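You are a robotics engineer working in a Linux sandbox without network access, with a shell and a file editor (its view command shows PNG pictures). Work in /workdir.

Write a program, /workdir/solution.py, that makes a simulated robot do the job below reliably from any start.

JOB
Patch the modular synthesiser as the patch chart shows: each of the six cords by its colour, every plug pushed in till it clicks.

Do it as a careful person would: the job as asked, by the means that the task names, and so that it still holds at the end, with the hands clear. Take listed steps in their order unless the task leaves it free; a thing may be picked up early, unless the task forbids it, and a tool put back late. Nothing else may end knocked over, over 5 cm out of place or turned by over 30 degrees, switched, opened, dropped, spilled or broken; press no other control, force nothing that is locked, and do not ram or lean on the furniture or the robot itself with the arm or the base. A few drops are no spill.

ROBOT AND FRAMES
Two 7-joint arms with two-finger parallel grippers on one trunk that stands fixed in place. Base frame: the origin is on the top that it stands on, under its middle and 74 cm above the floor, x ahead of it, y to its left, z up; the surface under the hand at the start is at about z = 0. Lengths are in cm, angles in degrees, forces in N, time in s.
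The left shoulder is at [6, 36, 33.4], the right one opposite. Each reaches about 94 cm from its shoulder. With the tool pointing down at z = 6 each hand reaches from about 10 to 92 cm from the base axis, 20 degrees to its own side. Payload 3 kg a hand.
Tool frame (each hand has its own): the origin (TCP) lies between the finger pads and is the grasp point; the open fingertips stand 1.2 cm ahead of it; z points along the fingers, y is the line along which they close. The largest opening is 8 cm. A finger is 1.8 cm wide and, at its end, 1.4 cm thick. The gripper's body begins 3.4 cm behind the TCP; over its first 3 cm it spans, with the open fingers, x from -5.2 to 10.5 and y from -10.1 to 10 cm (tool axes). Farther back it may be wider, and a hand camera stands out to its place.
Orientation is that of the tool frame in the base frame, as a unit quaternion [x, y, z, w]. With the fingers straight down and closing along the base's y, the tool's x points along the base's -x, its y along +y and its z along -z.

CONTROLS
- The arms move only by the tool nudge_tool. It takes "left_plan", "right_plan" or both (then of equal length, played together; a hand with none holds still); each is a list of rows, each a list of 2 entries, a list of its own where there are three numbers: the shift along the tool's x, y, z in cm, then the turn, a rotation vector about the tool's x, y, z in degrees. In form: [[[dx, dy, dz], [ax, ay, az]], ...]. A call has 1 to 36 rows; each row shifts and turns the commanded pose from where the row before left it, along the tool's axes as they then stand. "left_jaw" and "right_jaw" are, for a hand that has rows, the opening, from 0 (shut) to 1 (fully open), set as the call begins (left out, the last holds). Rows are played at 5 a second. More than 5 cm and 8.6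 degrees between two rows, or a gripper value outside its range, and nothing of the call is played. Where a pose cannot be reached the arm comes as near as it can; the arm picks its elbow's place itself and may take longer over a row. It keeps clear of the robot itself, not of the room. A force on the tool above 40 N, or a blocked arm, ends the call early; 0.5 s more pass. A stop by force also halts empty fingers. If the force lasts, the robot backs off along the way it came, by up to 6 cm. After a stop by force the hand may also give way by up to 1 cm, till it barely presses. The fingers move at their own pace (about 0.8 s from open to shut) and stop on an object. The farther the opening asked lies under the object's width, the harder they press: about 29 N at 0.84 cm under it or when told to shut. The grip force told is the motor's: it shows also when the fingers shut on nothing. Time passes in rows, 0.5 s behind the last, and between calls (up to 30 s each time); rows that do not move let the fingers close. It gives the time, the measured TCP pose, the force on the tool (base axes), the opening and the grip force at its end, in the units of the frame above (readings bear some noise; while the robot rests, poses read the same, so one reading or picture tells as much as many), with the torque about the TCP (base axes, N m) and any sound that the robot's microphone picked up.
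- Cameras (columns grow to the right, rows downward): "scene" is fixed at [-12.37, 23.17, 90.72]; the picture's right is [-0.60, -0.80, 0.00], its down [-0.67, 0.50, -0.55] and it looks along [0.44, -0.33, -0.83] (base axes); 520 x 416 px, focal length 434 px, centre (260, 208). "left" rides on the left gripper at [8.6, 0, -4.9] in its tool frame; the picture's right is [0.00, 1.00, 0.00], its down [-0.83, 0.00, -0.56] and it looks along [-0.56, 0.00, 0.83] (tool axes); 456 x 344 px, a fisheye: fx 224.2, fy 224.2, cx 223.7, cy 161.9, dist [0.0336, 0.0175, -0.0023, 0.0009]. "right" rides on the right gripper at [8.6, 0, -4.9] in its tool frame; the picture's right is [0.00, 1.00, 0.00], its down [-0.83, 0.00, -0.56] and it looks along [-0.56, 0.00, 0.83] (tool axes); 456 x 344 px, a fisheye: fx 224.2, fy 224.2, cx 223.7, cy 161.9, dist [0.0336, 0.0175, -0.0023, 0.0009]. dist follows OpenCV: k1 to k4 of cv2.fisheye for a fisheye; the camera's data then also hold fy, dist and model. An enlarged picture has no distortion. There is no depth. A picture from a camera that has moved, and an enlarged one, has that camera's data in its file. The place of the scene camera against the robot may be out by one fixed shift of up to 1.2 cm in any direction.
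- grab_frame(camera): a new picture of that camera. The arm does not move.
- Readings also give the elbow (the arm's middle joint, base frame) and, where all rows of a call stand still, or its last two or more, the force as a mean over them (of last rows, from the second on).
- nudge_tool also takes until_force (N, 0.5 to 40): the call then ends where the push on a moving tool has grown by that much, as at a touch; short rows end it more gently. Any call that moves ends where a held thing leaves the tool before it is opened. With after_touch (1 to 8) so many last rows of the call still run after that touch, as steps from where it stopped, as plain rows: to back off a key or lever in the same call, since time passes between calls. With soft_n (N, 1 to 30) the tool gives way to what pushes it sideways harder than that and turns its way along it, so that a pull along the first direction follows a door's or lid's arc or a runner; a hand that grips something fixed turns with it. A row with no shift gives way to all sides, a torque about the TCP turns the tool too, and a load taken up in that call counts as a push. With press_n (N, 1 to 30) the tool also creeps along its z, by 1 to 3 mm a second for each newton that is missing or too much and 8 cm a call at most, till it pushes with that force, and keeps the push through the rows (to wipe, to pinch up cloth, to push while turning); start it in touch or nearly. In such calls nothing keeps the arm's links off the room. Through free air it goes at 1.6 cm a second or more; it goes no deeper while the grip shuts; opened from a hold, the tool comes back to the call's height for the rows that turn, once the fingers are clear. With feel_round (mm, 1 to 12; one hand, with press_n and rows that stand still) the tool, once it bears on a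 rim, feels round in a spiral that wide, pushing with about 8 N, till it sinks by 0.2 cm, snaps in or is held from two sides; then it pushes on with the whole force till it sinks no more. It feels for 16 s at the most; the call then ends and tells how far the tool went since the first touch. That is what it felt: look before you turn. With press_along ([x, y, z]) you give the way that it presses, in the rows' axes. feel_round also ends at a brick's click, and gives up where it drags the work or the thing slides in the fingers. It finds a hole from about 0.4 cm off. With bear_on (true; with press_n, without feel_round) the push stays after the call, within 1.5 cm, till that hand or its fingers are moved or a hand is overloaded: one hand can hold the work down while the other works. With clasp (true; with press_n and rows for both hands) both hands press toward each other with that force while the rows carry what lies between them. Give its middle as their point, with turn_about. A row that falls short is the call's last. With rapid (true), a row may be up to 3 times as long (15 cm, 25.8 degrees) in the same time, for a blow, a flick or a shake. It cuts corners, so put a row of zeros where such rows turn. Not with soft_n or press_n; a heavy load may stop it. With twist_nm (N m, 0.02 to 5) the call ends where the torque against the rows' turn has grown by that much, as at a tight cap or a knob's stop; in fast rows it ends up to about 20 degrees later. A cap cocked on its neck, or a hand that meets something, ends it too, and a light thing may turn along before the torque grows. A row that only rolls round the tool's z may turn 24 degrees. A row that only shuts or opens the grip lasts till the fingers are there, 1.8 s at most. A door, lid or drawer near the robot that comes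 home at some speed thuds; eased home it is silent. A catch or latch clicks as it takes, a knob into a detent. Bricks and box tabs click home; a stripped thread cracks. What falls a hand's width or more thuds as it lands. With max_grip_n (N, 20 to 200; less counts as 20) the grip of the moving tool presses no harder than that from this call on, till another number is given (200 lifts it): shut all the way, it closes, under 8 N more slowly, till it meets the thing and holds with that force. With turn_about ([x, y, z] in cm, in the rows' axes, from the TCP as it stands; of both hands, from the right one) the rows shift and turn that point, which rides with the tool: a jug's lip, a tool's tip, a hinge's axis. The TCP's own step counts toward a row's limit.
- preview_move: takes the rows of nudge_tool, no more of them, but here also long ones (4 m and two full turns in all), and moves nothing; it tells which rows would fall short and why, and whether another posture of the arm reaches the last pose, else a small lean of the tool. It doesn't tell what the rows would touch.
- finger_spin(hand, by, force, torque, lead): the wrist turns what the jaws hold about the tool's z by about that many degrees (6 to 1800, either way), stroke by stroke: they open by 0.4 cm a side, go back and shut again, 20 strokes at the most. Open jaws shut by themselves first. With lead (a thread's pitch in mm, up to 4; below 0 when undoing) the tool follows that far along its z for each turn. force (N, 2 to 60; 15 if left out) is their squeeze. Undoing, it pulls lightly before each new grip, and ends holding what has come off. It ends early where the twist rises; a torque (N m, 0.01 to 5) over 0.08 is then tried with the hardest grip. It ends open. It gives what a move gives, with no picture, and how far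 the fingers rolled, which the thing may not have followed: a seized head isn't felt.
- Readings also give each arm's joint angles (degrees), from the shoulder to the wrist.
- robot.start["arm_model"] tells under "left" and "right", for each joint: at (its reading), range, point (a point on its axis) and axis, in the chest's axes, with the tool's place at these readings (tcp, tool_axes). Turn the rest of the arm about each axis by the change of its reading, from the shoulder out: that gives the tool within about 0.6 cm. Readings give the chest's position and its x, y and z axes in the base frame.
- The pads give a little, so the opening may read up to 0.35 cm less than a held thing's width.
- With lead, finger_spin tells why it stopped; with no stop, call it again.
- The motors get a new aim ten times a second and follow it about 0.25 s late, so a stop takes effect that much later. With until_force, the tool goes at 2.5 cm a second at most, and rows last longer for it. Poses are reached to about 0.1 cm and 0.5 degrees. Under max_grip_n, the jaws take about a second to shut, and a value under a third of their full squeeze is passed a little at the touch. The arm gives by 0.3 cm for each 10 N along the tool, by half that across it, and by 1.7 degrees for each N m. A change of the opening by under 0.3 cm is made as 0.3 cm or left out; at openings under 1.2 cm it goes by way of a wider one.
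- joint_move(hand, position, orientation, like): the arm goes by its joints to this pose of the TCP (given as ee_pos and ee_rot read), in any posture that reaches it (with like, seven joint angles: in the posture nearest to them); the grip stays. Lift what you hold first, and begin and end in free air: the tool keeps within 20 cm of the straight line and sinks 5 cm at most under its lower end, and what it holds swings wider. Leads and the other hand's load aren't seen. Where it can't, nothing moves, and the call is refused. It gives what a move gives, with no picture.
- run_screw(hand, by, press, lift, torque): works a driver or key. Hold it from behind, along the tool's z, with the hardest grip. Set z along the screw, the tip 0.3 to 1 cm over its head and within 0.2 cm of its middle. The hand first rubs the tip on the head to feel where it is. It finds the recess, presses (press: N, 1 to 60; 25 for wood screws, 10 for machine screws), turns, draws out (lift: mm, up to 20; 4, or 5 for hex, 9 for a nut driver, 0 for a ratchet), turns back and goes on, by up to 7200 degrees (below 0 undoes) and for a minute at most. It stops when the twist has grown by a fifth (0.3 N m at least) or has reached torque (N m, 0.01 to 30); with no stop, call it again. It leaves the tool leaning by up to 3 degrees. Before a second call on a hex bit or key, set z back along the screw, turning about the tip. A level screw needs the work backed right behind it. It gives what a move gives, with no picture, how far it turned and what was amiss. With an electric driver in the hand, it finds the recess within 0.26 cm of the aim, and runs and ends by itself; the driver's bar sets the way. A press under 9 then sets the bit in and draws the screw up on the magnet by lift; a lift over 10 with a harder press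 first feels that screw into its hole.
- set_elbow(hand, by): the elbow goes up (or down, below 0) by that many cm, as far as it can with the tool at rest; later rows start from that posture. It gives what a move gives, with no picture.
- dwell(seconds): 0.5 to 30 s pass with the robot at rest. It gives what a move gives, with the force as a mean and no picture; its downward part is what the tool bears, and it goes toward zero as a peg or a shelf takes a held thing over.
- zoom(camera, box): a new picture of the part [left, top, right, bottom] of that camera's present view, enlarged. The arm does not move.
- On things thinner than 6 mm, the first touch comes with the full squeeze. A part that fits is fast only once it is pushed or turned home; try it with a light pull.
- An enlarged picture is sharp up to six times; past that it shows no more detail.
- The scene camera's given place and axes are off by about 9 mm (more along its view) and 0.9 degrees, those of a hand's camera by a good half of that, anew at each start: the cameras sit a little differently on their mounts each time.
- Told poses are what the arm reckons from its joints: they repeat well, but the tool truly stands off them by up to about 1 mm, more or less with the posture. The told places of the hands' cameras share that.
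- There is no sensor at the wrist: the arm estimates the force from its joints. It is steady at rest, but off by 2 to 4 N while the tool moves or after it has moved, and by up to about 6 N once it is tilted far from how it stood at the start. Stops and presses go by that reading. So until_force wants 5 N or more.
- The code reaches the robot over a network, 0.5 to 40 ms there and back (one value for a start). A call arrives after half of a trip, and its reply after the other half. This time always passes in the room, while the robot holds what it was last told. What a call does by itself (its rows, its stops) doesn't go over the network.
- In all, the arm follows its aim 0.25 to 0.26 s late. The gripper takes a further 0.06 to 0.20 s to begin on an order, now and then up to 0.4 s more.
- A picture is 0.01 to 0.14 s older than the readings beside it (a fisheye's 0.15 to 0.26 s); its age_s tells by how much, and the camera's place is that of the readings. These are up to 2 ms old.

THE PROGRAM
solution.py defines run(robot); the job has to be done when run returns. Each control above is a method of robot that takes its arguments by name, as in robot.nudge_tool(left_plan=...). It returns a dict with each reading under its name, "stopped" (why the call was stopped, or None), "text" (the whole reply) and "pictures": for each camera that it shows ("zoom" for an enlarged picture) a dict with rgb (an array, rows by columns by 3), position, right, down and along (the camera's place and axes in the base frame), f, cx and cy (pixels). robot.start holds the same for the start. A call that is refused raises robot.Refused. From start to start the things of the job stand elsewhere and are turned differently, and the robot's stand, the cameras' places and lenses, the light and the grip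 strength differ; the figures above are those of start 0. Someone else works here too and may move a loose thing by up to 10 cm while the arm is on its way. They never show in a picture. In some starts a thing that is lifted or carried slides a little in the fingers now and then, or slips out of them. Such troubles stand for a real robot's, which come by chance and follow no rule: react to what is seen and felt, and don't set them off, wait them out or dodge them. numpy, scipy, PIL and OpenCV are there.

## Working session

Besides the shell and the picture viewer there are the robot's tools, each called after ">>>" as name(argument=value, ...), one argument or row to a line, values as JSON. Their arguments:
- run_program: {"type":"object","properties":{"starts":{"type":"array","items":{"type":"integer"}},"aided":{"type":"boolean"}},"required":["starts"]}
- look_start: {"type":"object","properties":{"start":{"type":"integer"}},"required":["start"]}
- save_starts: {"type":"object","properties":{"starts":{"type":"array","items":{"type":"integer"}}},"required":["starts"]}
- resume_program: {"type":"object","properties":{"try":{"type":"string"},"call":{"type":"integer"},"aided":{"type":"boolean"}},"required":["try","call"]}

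Start 0 reads:
time_s: 0.0
left_ee_pos: [55.04, 7.46, 33.77]
left_ee_rot: [0.0, 1.0, 0.0, 0.0]
left_force: [0.0, 0.0, 0.0]
left_wrist_torque: [0.0, 0.0, 0.0]
left_width: 8.01
left_grip_force: 0.0
left_joint angles: [25.4, 3.1, 4.9, 113.8, -0.3, 63.1, 30.4]
left_elbow: [14.71, 31.09, 64.49]
right_ee_pos: [50.01, -44.87, 26.19]
right_ee_rot: [0.0, 1.0, 0.0, 0.0]
right_force: [0.0, 0.0, 0.0]
right_wrist_torque: [0.0, 0.0, 0.0]
right_width: 8.01
right_grip_force: 0.0
right_joint angles: [-11.8, -11.5, 0.5, 142.8, 0.1, 48.7, -11.5]
right_elbow: [7.8, -36.31, 66.0]
chest position: [-0.01, 0.02, 33.39]
chest axes: [[1.0, 0.0, 0.0], [0.0, 1.0, 0.0], [0.0, 0.0, 1.0]]
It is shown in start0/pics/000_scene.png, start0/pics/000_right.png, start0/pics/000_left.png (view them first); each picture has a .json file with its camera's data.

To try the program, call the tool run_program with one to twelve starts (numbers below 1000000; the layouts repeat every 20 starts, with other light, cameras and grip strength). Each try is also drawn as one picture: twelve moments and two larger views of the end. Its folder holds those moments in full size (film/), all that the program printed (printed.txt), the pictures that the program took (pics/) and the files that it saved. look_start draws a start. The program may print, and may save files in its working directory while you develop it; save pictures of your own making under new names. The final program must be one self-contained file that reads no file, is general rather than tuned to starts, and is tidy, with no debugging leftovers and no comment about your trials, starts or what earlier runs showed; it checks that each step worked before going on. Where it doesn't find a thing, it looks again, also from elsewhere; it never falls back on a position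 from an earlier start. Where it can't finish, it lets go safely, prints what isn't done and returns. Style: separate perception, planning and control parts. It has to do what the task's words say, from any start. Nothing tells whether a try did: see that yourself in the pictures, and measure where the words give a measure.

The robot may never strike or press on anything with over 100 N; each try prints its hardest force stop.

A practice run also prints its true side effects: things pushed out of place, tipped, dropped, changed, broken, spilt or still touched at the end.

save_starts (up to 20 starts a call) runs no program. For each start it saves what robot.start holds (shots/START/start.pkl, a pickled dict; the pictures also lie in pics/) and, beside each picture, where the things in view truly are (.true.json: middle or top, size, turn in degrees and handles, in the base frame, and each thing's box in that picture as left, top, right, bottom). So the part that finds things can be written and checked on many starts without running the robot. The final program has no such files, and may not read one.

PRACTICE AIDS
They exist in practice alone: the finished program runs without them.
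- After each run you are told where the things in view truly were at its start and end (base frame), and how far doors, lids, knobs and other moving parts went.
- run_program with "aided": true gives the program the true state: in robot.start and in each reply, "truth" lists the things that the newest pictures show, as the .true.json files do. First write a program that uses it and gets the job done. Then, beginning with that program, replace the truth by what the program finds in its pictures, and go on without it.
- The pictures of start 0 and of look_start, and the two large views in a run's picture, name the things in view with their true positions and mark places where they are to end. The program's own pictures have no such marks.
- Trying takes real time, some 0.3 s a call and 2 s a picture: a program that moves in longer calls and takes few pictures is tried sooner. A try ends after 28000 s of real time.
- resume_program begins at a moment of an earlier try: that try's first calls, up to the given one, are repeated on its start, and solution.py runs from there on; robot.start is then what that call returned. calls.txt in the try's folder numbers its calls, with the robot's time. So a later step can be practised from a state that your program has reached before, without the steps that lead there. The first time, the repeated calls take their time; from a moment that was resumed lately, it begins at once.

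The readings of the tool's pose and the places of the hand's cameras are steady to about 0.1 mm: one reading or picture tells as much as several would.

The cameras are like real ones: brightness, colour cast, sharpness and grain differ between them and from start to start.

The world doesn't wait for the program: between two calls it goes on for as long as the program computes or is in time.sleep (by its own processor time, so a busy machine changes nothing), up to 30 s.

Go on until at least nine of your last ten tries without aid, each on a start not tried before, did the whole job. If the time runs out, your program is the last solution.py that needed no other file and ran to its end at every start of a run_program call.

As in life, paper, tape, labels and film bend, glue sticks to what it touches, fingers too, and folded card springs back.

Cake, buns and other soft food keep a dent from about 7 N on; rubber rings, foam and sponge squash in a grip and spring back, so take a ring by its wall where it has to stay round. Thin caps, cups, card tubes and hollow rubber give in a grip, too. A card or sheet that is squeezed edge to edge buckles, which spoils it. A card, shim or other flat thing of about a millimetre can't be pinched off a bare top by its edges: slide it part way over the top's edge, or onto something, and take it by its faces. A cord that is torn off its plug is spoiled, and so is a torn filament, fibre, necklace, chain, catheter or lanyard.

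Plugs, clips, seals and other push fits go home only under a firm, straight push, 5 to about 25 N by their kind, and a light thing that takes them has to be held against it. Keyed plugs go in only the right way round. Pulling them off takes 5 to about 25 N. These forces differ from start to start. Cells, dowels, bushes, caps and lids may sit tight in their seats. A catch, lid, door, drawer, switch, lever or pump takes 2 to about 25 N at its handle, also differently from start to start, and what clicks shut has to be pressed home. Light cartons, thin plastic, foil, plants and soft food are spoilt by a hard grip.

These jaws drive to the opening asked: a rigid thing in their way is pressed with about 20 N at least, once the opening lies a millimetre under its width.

```bash
cd /workdir; ls -laR . | head -50; nproc; free -g; python3 -c "import cv2, numpy, scipy; print(cv2.__version__, numpy.__version__, scipy.__version__)"; cat start0/pics/*.json
```

```text
.:
total 16
drwxr-xr-x  4 agent agent 4096 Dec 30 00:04 .
drwxr-xr-x 22 root  root  4096 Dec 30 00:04 ..
drwxr-xr-x  2 agent agent 4096 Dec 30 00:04 pics
drwxr-xr-x  3 agent agent 4096 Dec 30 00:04 start0

./pics:
total 8
drwxr-xr-x 2 agent agent 4096 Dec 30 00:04 .
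drwxr-xr-x 4 agent agent 4096 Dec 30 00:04 ..

./start0:
total 12
drwxr-xr-x 3 agent agent 4096 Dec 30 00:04 .
drwxr-xr-x 4 agent agent 4096 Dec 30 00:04 ..
drwxr-xr-x 2 agent agent 4096 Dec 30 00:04 pics

./start0/pics:
total 780
drwxr-xr-x 2 agent agent   4096 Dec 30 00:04 .
drwxr-xr-x 3 agent agent   4096 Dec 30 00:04 ..
-rw-r--r-- 1 agent agent    268 Jan  1  1970 000_left.json
-rw-r--r-- 1 agent agent 227389 Jan  1  1970 000_left.png
-rw-r--r-- 1 agent agent    267 Jan  1  1970 000_right.json
-rw-r--r-- 1 agent agent 206604 Jan  1  1970 000_right.png
-rw-r--r-- 1 agent agent    195 Jan  1  1970 000_scene.json
-rw-r--r-- 1 agent agent 337265 Jan  1  1970 000_scene.png
2
               total        used        free      shared  buff/cache   available
Mem:               3           0           3           0           0           3
Swap:              0           0           0
4.12.0 2.3.5 1.16.1
{"position": [46.44, 7.41, 38.63], "right": [0.0013, 1.0, -0.0001], "down": [0.8263, -0.001, 0.5632], "along": [0.5632, -0.0008, -0.8263], "f": 224.2, "cx": 223.7, "cy": 161.9, "fy": 224.2, "dist": [0.0336, 0.0175, -0.0023, 0.0009], "model": "fisheye", "age_s": 0.172}{"position": [41.45, -44.88, 31.07], "right": [0.0004, 1.0, 0.0003], "down": [0.8261, -0.0005, 0.5635], "along": [0.5635, -0.0, -0.8261], "f": 224.2, "cx": 223.7, "cy": 161.9, "fy": 224.2, "dist": [0.0336, 0.0175, -0.0023, 0.0009], "model": "fisheye", "age_s": 0.173}{"position": [-12.37, 23.17, 90.72], "right": [-0.5955, -0.8033, 0.0], "down": [-0.6705, 0.4971, -0.5508], "along": [0.4424, -0.328, -0.8347], "f": 434.3, "cx": 260.0, "cy": 208.0, "age_s": 0.09}
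```

View /workdir/start0/pics/000_scene.png

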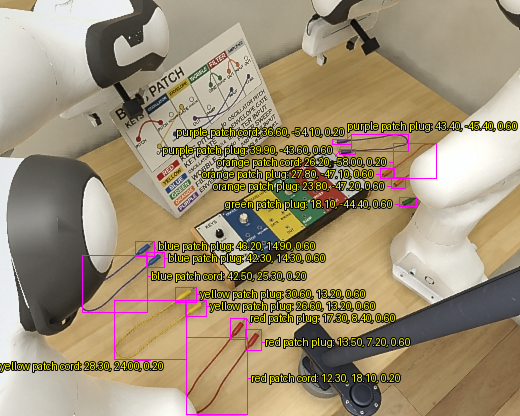

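View /workdir/start0/pics/000_right.png

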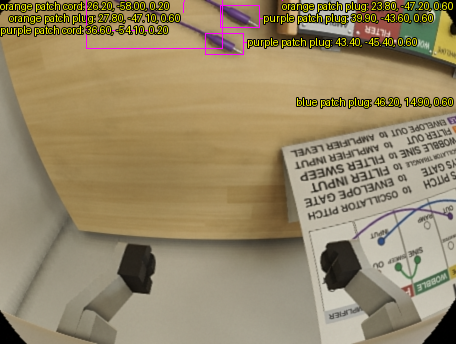

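View /workdir/start0/pics/000_left.png

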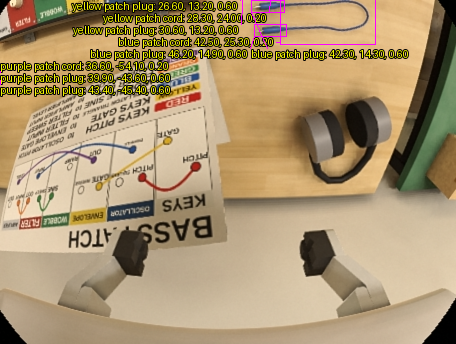

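>>> save_starts(
  starts=[0,1,2,3,4,5,6,7,8,9,10,11,12,13,14,15,16,17,18,19],
)

```text
shots/0: start.pkl, pics/000_scene.true.json, pics/000_right.true.json, pics/000_left.true.json
shots/1: start.pkl, pics/000_scene.true.json, pics/000_right.true.json, pics/000_left.true.json
shots/2: start.pkl, pics/000_scene.true.json, pics/000_right.true.json, pics/000_left.true.json
shots/3: start.pkl, pics/000_scene.true.json, pics/000_right.true.json, pics/000_left.true.json
shots/4: start.pkl, pics/000_scene.true.json, pics/000_right.true.json, pics/000_left.true.json
shots/5: start.pkl, pics/000_scene.true.json, pics/000_right.true.json, pics/000_left.true.json
shots/6: start.pkl, pics/000_scene.true.json, pics/000_right.true.json, pics/000_left.true.json
shots/7: start.pkl, pics/000_scene.true.json, pics/000_right.true.json, pics/000_left.true.json
shots/8: start.pkl, pics/000_scene.true.json, pics/000_right.true.json, pics/000_left.true.json
shots/9: start.pkl, pics/000_scene.true.json, pics/000_right.true.json, pics/000_left.true.json
shots/10: start.pkl, pics/000_scene.true.json, pics/000_right.true.json, pics/000_left.true.json
shots/11: start.pkl, pics/000_scene.true.json, pics/000_right.true.json, pics/000_left.true.json
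shots/12: start.pkl, pics/000_scene.true.json, pics/000_right.true.json, pics/000_left.true.json
shots/13: start.pkl, pics/000_scene.true.json, pics/000_right.true.json, pics/000_left.true.json
shots/14: start.pkl, pics/000_scene.true.json, pics/000_right.true.json, pics/000_left.true.json
shots/15: start.pkl, pics/000_scene.true.json, pics/000_right.true.json, pics/000_left.true.json
shots/16: start.pkl, pics/000_scene.true.json, pics/000_right.true.json, pics/000_left.true.json
shots/17: start.pkl, pics/000_scene.true.json, pics/000_right.true.json, pics/000_left.true.json
shots/18: start.pkl, pics/000_scene.true.json, pics/000_right.true.json, pics/000_left.true.json
shots/19: start.pkl, pics/000_scene.true.json, pics/000_right.true.json, pics/000_left.true.json
```

>>> look_start(
  start=1,
)

```text
time_s: 0.0
left_ee_pos: [53.91, -0.16, 29.15]
left_ee_rot: [-0.001, 1.0, 0.0, 0.0]
left_force: [0.0, 0.0, 0.0]
left_wrist_torque: [0.0, 0.0, 0.0]
left_width: 8.0
left_grip_force: 0.0
left_joint angles: [33.8, 11.1, 3.4, 110.4, -0.7, 58.5, 37.7]
left_elbow: [17.49, 27.69, 62.79]
right_ee_pos: [36.39, -40.79, 26.7]
right_ee_rot: [0.0, 1.0, 0.001, 0.0]
right_force: [0.0, 0.0, 0.0]
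right_wrist_torque: [0.0, 0.0, 0.0]
right_width: 8.0
right_grip_force: 0.0
right_joint angles: [4.2, -41.4, -14.2, 165.4, -11.3, 55.6, -0.2]
right_elbow: [-8.7, -39.09, 62.4]
chest position: [0.02, 0.0, 33.41]
chest axes: [[1.0, 0.0, 0.0], [0.0, 1.0, 0.0], [0.0, 0.0, 1.0]]
pictures: runs/002_start1/pics/000_scene.png, runs/002_start1/pics/000_right.png, runs/002_start1/pics/000_left.png
```

```bash
cd /workdir; ls -R shots/0 runs; cat shots/0/pics/000_scene.true.json; echo; cat shots/0/pics/000_left.true.json; echo;  python3 -c "
import pickle
d=pickle.load(open('shots/0/start.pkl','rb'))
for k,v in d.items():
    if k=='pictures':
        for c,p in v.items(): print(c,{kk:(vv if kk!='rgb' else (vv.shape,vv.dtype)) for kk,vv in p.items()})
    else: print(k,repr(v))
"
```

```text
runs:
002_start1

runs/002_start1:
pics

runs/002_start1/pics:
000_left.json
000_left.png
000_right.json
000_right.png
000_scene.json
000_scene.png

shots/0:
pics
start.pkl

shots/0/pics:
000_left.json
000_left.png
000_left.true.json
000_right.json
000_right.png
000_right.true.json
000_scene.json
000_scene.png
000_scene.true.json
{"time_s": 0.0, "things": [{"name": "red patch cord", "centre": [12.3, 18.1, 0.2], "corners": [[12.8, 9.5, 0.6], [16.6, 10.7, 0.6], [11.7, 25.1, 0.2], [8.9, 24.3, 0.2]], "top_z": 0.6, "box": [186, 337, 247, 414]}, {"name": "red patch plug", "centre": [13.5, 7.2, 0.6], "size": [1.2, 1.2, 5.2], "yaw": -163.0, "tilt": 90, "foot_top_z": [0.0, 1.2], "box": [245, 329, 261, 350]}, {"name": "red patch plug", "centre": [17.3, 8.4, 0.6], "size": [1.2, 1.2, 5.2], "yaw": -163.0, "tilt": 90, "foot_top_z": [0.0, 1.2], "box": [230, 318, 246, 339]}, {"name": "yellow patch cord", "centre": [28.3, 24.0, 0.2], "corners": [[26.6, 15.6, 0.6], [30.5, 15.6, 0.6], [29.6, 30.9, 0.2], [26.4, 30.6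, 0.2]], "top_z": 0.6, "box": [114, 300, 186, 359]}, {"name": "yellow patch plug", "centre": [26.6, 13.2, 0.6], "size": [1.2, 1.2, 5.2], "yaw": 1.0, "tilt": 90, "foot_top_z": [0.0, 1.2], "box": [185, 300, 206, 316]}, {"name": "yellow patch plug", "centre": [30.6, 13.2, 0.6], "size": [1.2, 1.2, 5.2], "yaw": 1.0, "tilt": 90, "foot_top_z": [0.0, 1.2], "box": [175, 287, 196, 302]}, {"name": "blue patch cord", "centre": [42.5, 25.3, 0.2], "corners": [[41.9, 16.7, 0.6], [45.8, 17.3, 0.6], [42.5, 32.5, 0.2], [40.0, 31.9, 0.2]], "top_z": 0.6, "box": [82, 255, 147, 312]}, {"name": "blue patch plug", "centre": [42.3, 14.3, 0.6], "size": [1.2, 1.2, 5.2], "yaw": -171.0, "tilt": 90, "foot_top_z": [0.0, 1.2], "box": [146, 252, 164, 267]}, {"name": "blue patch plug", "centre": [46.2, 14.9, 0.6], "size": [1.2, 1.2, 5.2], "yaw": 9.0, "tilt": 90, "foot_top_z": [0.0, 1.2], "box": [135, 241, 154, 256]}, {"name": "green patch plug", "centre": [18.1, -44.4, 0.6], "size": [1.2, 1.2, 5.2], "yaw": 172.0, "tilt": 90, "foot_top_z": [0.0, 1.2], "box": [399, 197, 416, 206]}, {"name": "orange patch cord", "centre": [26.2, -58.0, 0.2], "corners": [[25.2, -65.3, 0.2], [28.0, -64.9, 0.2], [27.9, -49.5, 0.6], [23.9, -49.6, 0.6]], "top_z": 0.6, "box": [393, 143, 436, 178]}, {"name": "orange patch plug", "centre": [23.8, -47.2, 0.6], "size": [1.2, 1.2, 5.2], "yaw": 2.0, "tilt": 90, "foot_top_z": [0.0, 1.2], "box": [391, 177, 405, 188]}, {"name": "orange patch plug", "centre": [27.8, -47.1, 0.6], "size": [1.2, 1.2, 5.2], "yaw": 2.0, "tilt": 90, "foot_top_z": [0.0, 1.2], "box": [380, 168, 394, 178]}, {"name": "purple patch cord", "centre": [36.6, -54.1, 0.2], "corners": [[34.7, -61.0, 0.2], [42.3, -47.5, 0.6], [38.8, -45.7, 0.6], [32.1, -59.9, 0.2]], "top_z": 0.6, "box": [351, 134, 408, 151]}, {"name": "purple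 patch plug", "centre": [39.9, -43.6, 0.6], "size": [1.2, 1.2, 5.2], "yaw": -28.0, "tilt": 90, "foot_top_z": [0.0, 1.2], "box": [339, 149, 355, 154]}, {"name": "purple patch plug", "centre": [43.4, -45.4, 0.6], "size": [1.2, 1.2, 5.2], "yaw": -28.0, "tilt": 90, "foot_top_z": [0.0, 1.2], "box": [332, 139, 351, 144]}]}
{"time_s": 0.0, "things": [{"name": "red patch cord", "centre": [12.3, 18.1, 0.2], "corners": [[12.8, 9.5, 0.6], [16.6, 10.7, 0.6], [11.7, 25.1, 0.2], [8.9, 24.3, 0.2]], "top_z": 0.6}, {"name": "red patch plug", "centre": [13.5, 7.2, 0.6], "size": [1.2, 1.2, 5.2], "yaw": -163.0, "tilt": 90, "foot_top_z": [0.0, 1.2]}, {"name": "red patch plug", "centre": [17.3, 8.4, 0.6], "size": [1.2, 1.2, 5.2], "yaw": -163.0, "tilt": 90, "foot_top_z": [0.0, 1.2]}, {"name": "yellow patch cord", "centre": [28.3, 24.0, 0.2], "corners": [[26.6, 15.6, 0.6], [30.5, 15.6, 0.6], [29.6, 30.9, 0.2], [26.4, 30.6, 0.2]], "top_z": 0.6, "box": [273, -92, 378, -38]}, {"name": "yellow patch plug", "centre": [26.6, 13.2, 0.6], "size": [1.2, 1.2, 5.2], "yaw": 1.0, "tilt": 90, "foot_top_z": [0.0, 1.2], "box": [244, -93, 280, -82]}, {"name": "yellow patch plug", "centre": [30.6, 13.2, 0.6], "size": [1.2, 1.2, 5.2], "yaw": 1.0, "tilt": 90, "foot_top_z": [0.0, 1.2], "box": [245, -70, 280, -59]}, {"name": "blue patch cord", "centre": [42.5, 25.3, 0.2], "corners": [[41.9, 16.7, 0.6], [45.8, 17.3, 0.6], [42.5, 32.5, 0.2], [40.0, 31.9, 0.2]], "top_z": 0.6, "box": [280, -11, 375, 44]}, {"name": "blue patch plug", "centre": [42.3, 14.3, 0.6], "size": [1.2, 1.2, 5.2], "yaw": -171.0, "tilt": 90, "foot_top_z": [0.0, 1.2], "box": [251, 0, 284, 12]}, {"name": "blue patch plug", "centre": [46.2, 14.9, 0.6], "size": [1.2, 1.2, 5.2], "yaw": 9.0, "tilt": 90, "foot_top_z": [0.0, 1.2], "box": [254, 24, 286, 36]},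 {"name": "green patch plug", "centre": [18.1, -44.4, 0.6], "size": [1.2, 1.2, 5.2], "yaw": 172.0, "tilt": 90, "foot_top_z": [0.0, 1.2]}, {"name": "orange patch cord", "centre": [26.2, -58.0, 0.2], "corners": [[25.2, -65.3, 0.2], [28.0, -64.9, 0.2], [27.9, -49.5, 0.6], [23.9, -49.6, 0.6]], "top_z": 0.6}, {"name": "orange patch plug", "centre": [23.8, -47.2, 0.6], "size": [1.2, 1.2, 5.2], "yaw": 2.0, "tilt": 90, "foot_top_z": [0.0, 1.2]}, {"name": "orange patch plug", "centre": [27.8, -47.1, 0.6], "size": [1.2, 1.2, 5.2], "yaw": 2.0, "tilt": 90, "foot_top_z": [0.0, 1.2]}, {"name": "purple patch cord", "centre": [36.6, -54.1, 0.2], "corners": [[34.7, -61.0, 0.2], [42.3, -47.5, 0.6], [38.8, -45.7, 0.6], [32.1, -59.9, 0.2]], "top_z": 0.6, "box": [-37, 21, -10, 62]}, {"name": "purple patch plug", "centre": [39.9, -43.6, 0.6], "size": [1.2, 1.2, 5.2], "yaw": -28.0, "tilt": 90, "foot_top_z": [0.0, 1.2], "box": [-21, 34, -13, 44]}, {"name": "purple patch plug", "centre": [43.4, -45.4, 0.6], "size": [1.2, 1.2, 5.2], "yaw": -28.0, "tilt": 90, "foot_top_z": [0.0, 1.2], "box": [-22, 46, -2, 67]}]}
stopped None
text 'time_s: 0.0\nleft_ee_pos: [55.04, 7.46, 33.77]\nleft_ee_rot: [0.0, 1.0, 0.0, 0.0]\nleft_force: [0.0, 0.0, 0.0]\nleft_wrist_torque: [0.0, 0.0, 0.0]\nleft_width: 8.01\nleft_grip_force: 0.0\nleft_joint angles: [25.4, 3.1, 4.9, 113.8, -0.3, 63.1, 30.4]\nleft_elbow: [14.71, 31.09, 64.49]\nright_ee_pos: [50.01, -44.87, 26.19]\nright_ee_rot: [0.0, 1.0, 0.0, 0.0]\nright_force: [0.0, 0.0, 0.0]\nright_wrist_torque: [0.0, 0.0, 0.0]\nright_width: 8.01\nright_grip_force: 0.0\nright_joint angles: [-11.8, -11.5, 0.5, 142.8, 0.1, 48.7, -11.5]\nright_elbow: [7.8, -36.31, 66.0]\nchest position: [-0.01, 0.02, 33.39]\nchest axes: [[1.0, 0.0, 0.0], [0.0, 1.0, 0.0], [0.0, 0.0, 1.0]]'
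time_s 0.0
left_ee_pos [55.04, 7.46, 33.77]
left_ee_rot [0.0, 1.0, 0.0, 0.0]
left_force [0.0, 0.0, 0.0]
left_wrist_torque [0.0, 0.0, 0.0]
left_width 8.01
left_grip_force 0.0
left_joint angles [25.4, 3.1, 4.9, 113.8, -0.3, 63.1, 30.4]
left_elbow [14.71, 31.09, 64.49]
right_ee_pos [50.01, -44.87, 26.19]
right_ee_rot [0.0, 1.0, 0.0, 0.0]
right_force [0.0, 0.0, 0.0]
right_wrist_torque [0.0, 0.0, 0.0]
right_width 8.01
right_grip_force 0.0
right_joint angles [-11.8, -11.5, 0.5, 142.8, 0.1, 48.7, -11.5]
right_elbow [7.8, -36.31, 66.0]
chest position [-0.01, 0.02, 33.39]
chest axes [[1.0, 0.0, 0.0], [0.0, 1.0, 0.0], [0.0, 0.0, 1.0]]
scene {'position': array([-12.37,  23.17,  90.72]), 'right': array([-0.5955, -0.8033,  0.    ]), 'down': array([-0.6705,  0.4971, -0.5508]), 'along': array([ 0.4424, -0.328 , -0.8347]), 'f': 434.3, 'cx': 260.0, 'cy': 208.0, 'age_s': 0.09, 'rgb': ((416, 520, 3), dtype('uint8'))}
right {'position': array([ 41.45, -44.88,  31.07]), 'right': array([4.e-04, 1.e+00, 3.e-04]), 'down': array([ 8.261e-01, -5.000e-04,  5.635e-01]), 'along': array([ 0.5635, -0.    , -0.8261]), 'f': 224.2, 'cx': 223.7, 'cy': 161.9, 'fy': 224.2, 'dist': array([ 0.0336,  0.0175, -0.0023,  0.0009]), 'model': 'fisheye', 'age_s': 0.173, 'rgb': ((344, 456, 3), dtype('uint8'))}
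left {'position': array([46.44,  7.41, 38.63]), 'right': array([ 1.3e-03,  1.0e+00, -1.0e-04]), 'down': array([ 0.8263, -0.001 ,  0.5632]), 'along': array([ 5.632e-01, -8.000e-04, -8.263e-01]), 'f': 224.2, 'cx': 223.7, 'cy': 161.9, 'fy': 224.2, 'dist': array([ 0.0336,  0.0175, -0.0023,  0.0009]), 'model': 'fisheye', 'age_s': 0.172, 'rgb': ((344, 456, 3), dtype('uint8'))}
arm_model {'left': {'at': [25.39, 3.12, 4.88, 113.81, -0.29, 63.06, 30.38], 'range': [[-164.0, 164.0], [-99.0, 99.0], [-164.0, 164.0], [6.0, 174.0], [-164.0, 164.0], [-33.0, 179.0], [-209.0, 119.0]], 'point': [[6.0, 36.0, 0.0], [6.0, 36.0, 0.0], [7.55, 35.26, 31.56], [14.67, 31.11, 31.11], [47.44, 11.92, 21.08], [47.44, 11.92, 21.08], [55.03, 7.47, 10.38]], 'axis': [[0.0, 0.0, -1.0], [0.4288, 0.9034, 0.0], [-0.0492, 0.0234, -0.9985], [0.5041, 0.8636, -0.0046], [-0.769, 0.4513, 0.4527], [0.5061, 0.8625, -0.0001], [-0.0002, 0.0002, 1.0]], 'slides': [False, False, False, False, False, False, False], 'tcp': [55.04, 7.47, 0.38], 'tool_axes': [[-1.0, 0.0004, -0.0002], [0.0004, 1.0, -0.0002], [0.0002, -0.0002, -1.0]]}, 'right': {'at': [-11.85, -11.5, 0.46, 142.76, 0.13, 48.71, -11.5], 'range': [[-164.0, 164.0], [-99.0, 99.0], [-164.0, 164.0], [6.0, 174.0], [-164.0, 164.0], [-33.0, 179.0], [-209.0, 119.0]], 'point': [[6.0, -36.0, 0.0], [6.0, -36.0, 0.0], [-0.17, -34.71, 30.97], [7.76, -36.3, 32.61], [41.38, -43.11, 13.49], [41.38, -43.11, 13.49], [50.01, -44.86, 2.8]], 'axis': [[0.0, 0.0, 1.0], [0.2053, 0.9787, 0.0], [-0.1952, 0.0409, 0.9799], [0.1976, 0.9803, -0.0016], [0.7367, -0.1496, -0.6595], [0.1991, 0.98, 0.0001], [0.0005, 0.0, -1.0]], 'slides': [False, False, False, False, False, False, False], 'tcp': [50.02, -44.86, -7.2], 'tool_axes': [[-1.0, -0.0004, -0.0005], [-0.0004, 1.0, 0.0], [0.0005, 0.0, -1.0]]}}
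```

```bash
cd /workdir; mkdir -p tmp; python3 -c "
import pickle,cv2,numpy as np
ims=[]
for s in range(20):
    d=pickle.load(open(f'shots/{s}/start.pkl','rb'))
    im=d['pictures']['scene']['rgb'][:,:,::-1].copy()
    cv2.putText(im,str(s),(5,25),0,1,(0,0,255),2)
    ims.append(im)
    print(s,im.shape,d['pictures']['scene']['position'],d['pictures']['scene']['along'],d['pictures']['scene']['f'], d['left_ee_pos'],d['right_ee_pos'], d['pictures']['left']['f'])
for k in range(4):
    sub=ims[k*6:k*6+6]
    while len(sub)<6: sub.append(np.zeros_like(ims[0]))
    cv2.imwrite(f'tmp/sc{k}.png',np.vstack([np.hstack(sub[:3]),np.hstack(sub[3:])]))
"
```

```text
0 (416, 520, 3) [-12.37  23.17  90.72] [ 0.4424 -0.328  -0.8347] 434.3 [55.04, 7.46, 33.77] [50.01, -44.87, 26.19] 224.2
1 (416, 520, 3) [  1.79  -3.24 106.64] [ 0.1327 -0.1627 -0.9777] 320.9 [53.91, -0.16, 29.15] [36.39, -40.79, 26.7] 224.2
2 (416, 520, 3) [  3.56 -11.63 101.31] [ 0.2878  0.2419 -0.9266] 416.7 [44.65, 46.18, 31.08] [51.57, -1.43, 28.42] 224.2
3 (416, 520, 3) [-19.07  20.7   84.75] [ 0.5222 -0.3392 -0.7825] 453.8 [54.08, 4.14, 33.9] [51.3, -46.43, 27.53] 224.2
4 (416, 520, 3) [-14.64  16.45  92.35] [ 0.4584 -0.297  -0.8377] 423.5 [48.46, -1.4, 36.17] [52.62, -43.37, 30.13] 224.2
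5 (416, 520, 3) [ 13.11 -77.37  86.34] [ 0.1429  0.5582 -0.8173] 455.4 [60.31, 0.5, 31.16] [44.72, -50.09, 32.44] 224.2
6 (416, 520, 3) [26.35 78.78 67.91] [ 0.1974 -0.7699 -0.6069] 515.4 [66.49, 15.58, 27.57] [47.71, -29.24, 29.65] 224.2
7 (416, 520, 3) [  2.04  -3.   106.78] [ 0.3388 -0.0366 -0.9401] 452.1 [60.59, 20.55, 26.35] [55.56, -35.13, 29.89] 224.2
8 (416, 520, 3) [  6.87 -14.1  108.81] [ 0.1893  0.0366 -0.9812] 542.9 [53.95, 3.43, 31.17] [43.47, -48.95, 27.02] 224.2
9 (416, 520, 3) [-9.98 17.82 94.09] [ 0.3977 -0.2715 -0.8764] 394.7 [65.67, 4.81, 26.87] [41.94, -40.88, 34.97] 224.2
10 (416, 520, 3) [-36.95  20.39  65.76] [ 0.7029 -0.3258 -0.6323] 472.5 [59.94, 4.1, 31.78] [42.75, -42.76, 34.83] 224.2
11 (416, 520, 3) [ 14.93 -72.04  86.98] [ 0.1826  0.5109 -0.84  ] 438.8 [54.55, 9.87, 31.15] [49.79, -38.46, 33.67] 224.2
12 (416, 520, 3) [-14.    27.82  86.02] [ 0.454  -0.381  -0.8054] 425.6 [61.72, 9.74, 31.81] [53.25, -38.59, 27.55] 224.2
13 (416, 520, 3) [  0.74  -5.41 103.42] [ 0.2128 -0.056  -0.9755] 421.8 [55.61, 6.17, 31.6] [52.62, -45.41, 33.34] 224.2
14 (416, 520, 3) [ -5.67 -29.07  95.47] [ 0.3387  0.4402 -0.8316] 385.2 [41.38, 52.87, 36.05] [54.85, 4.25, 26.27] 224.2
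15 (416, 520, 3) [  8.39  -1.04 106.47] [ 0.1128 -0.0263 -0.9933] 495.3 [55.79, 4.55, 30.26] [44.44, -32.18, 27.53] 224.2
16 (416, 520, 3) [  6.65  12.71 104.21] [ 0.2159 -0.1554 -0.964 ] 384.4 [61.3, -2.05, 25.97] [37.65, -35.51, 35.26] 224.2
17 (416, 520, 3) [13.83 59.27 73.61] [ 0.2409 -0.6297 -0.7386] 571.5 [55.92, 4.91, 26.12] [47.58, -48.3, 30.77] 224.2
18 (416, 520, 3) [  7.37   5.18 112.4 ] [ 0.2234 -0.1156 -0.9678] 553.8 [66.07, 17.96, 27.77] [61.08, -26.25, 29.21] 224.2
19 (416, 520, 3) [-17.49  13.22 136.64] [ 0.2897 -0.122  -0.9493] 571.5 [55.65, 20.28, 26.22] [45.55, -26.51, 36.51] 224.2
```

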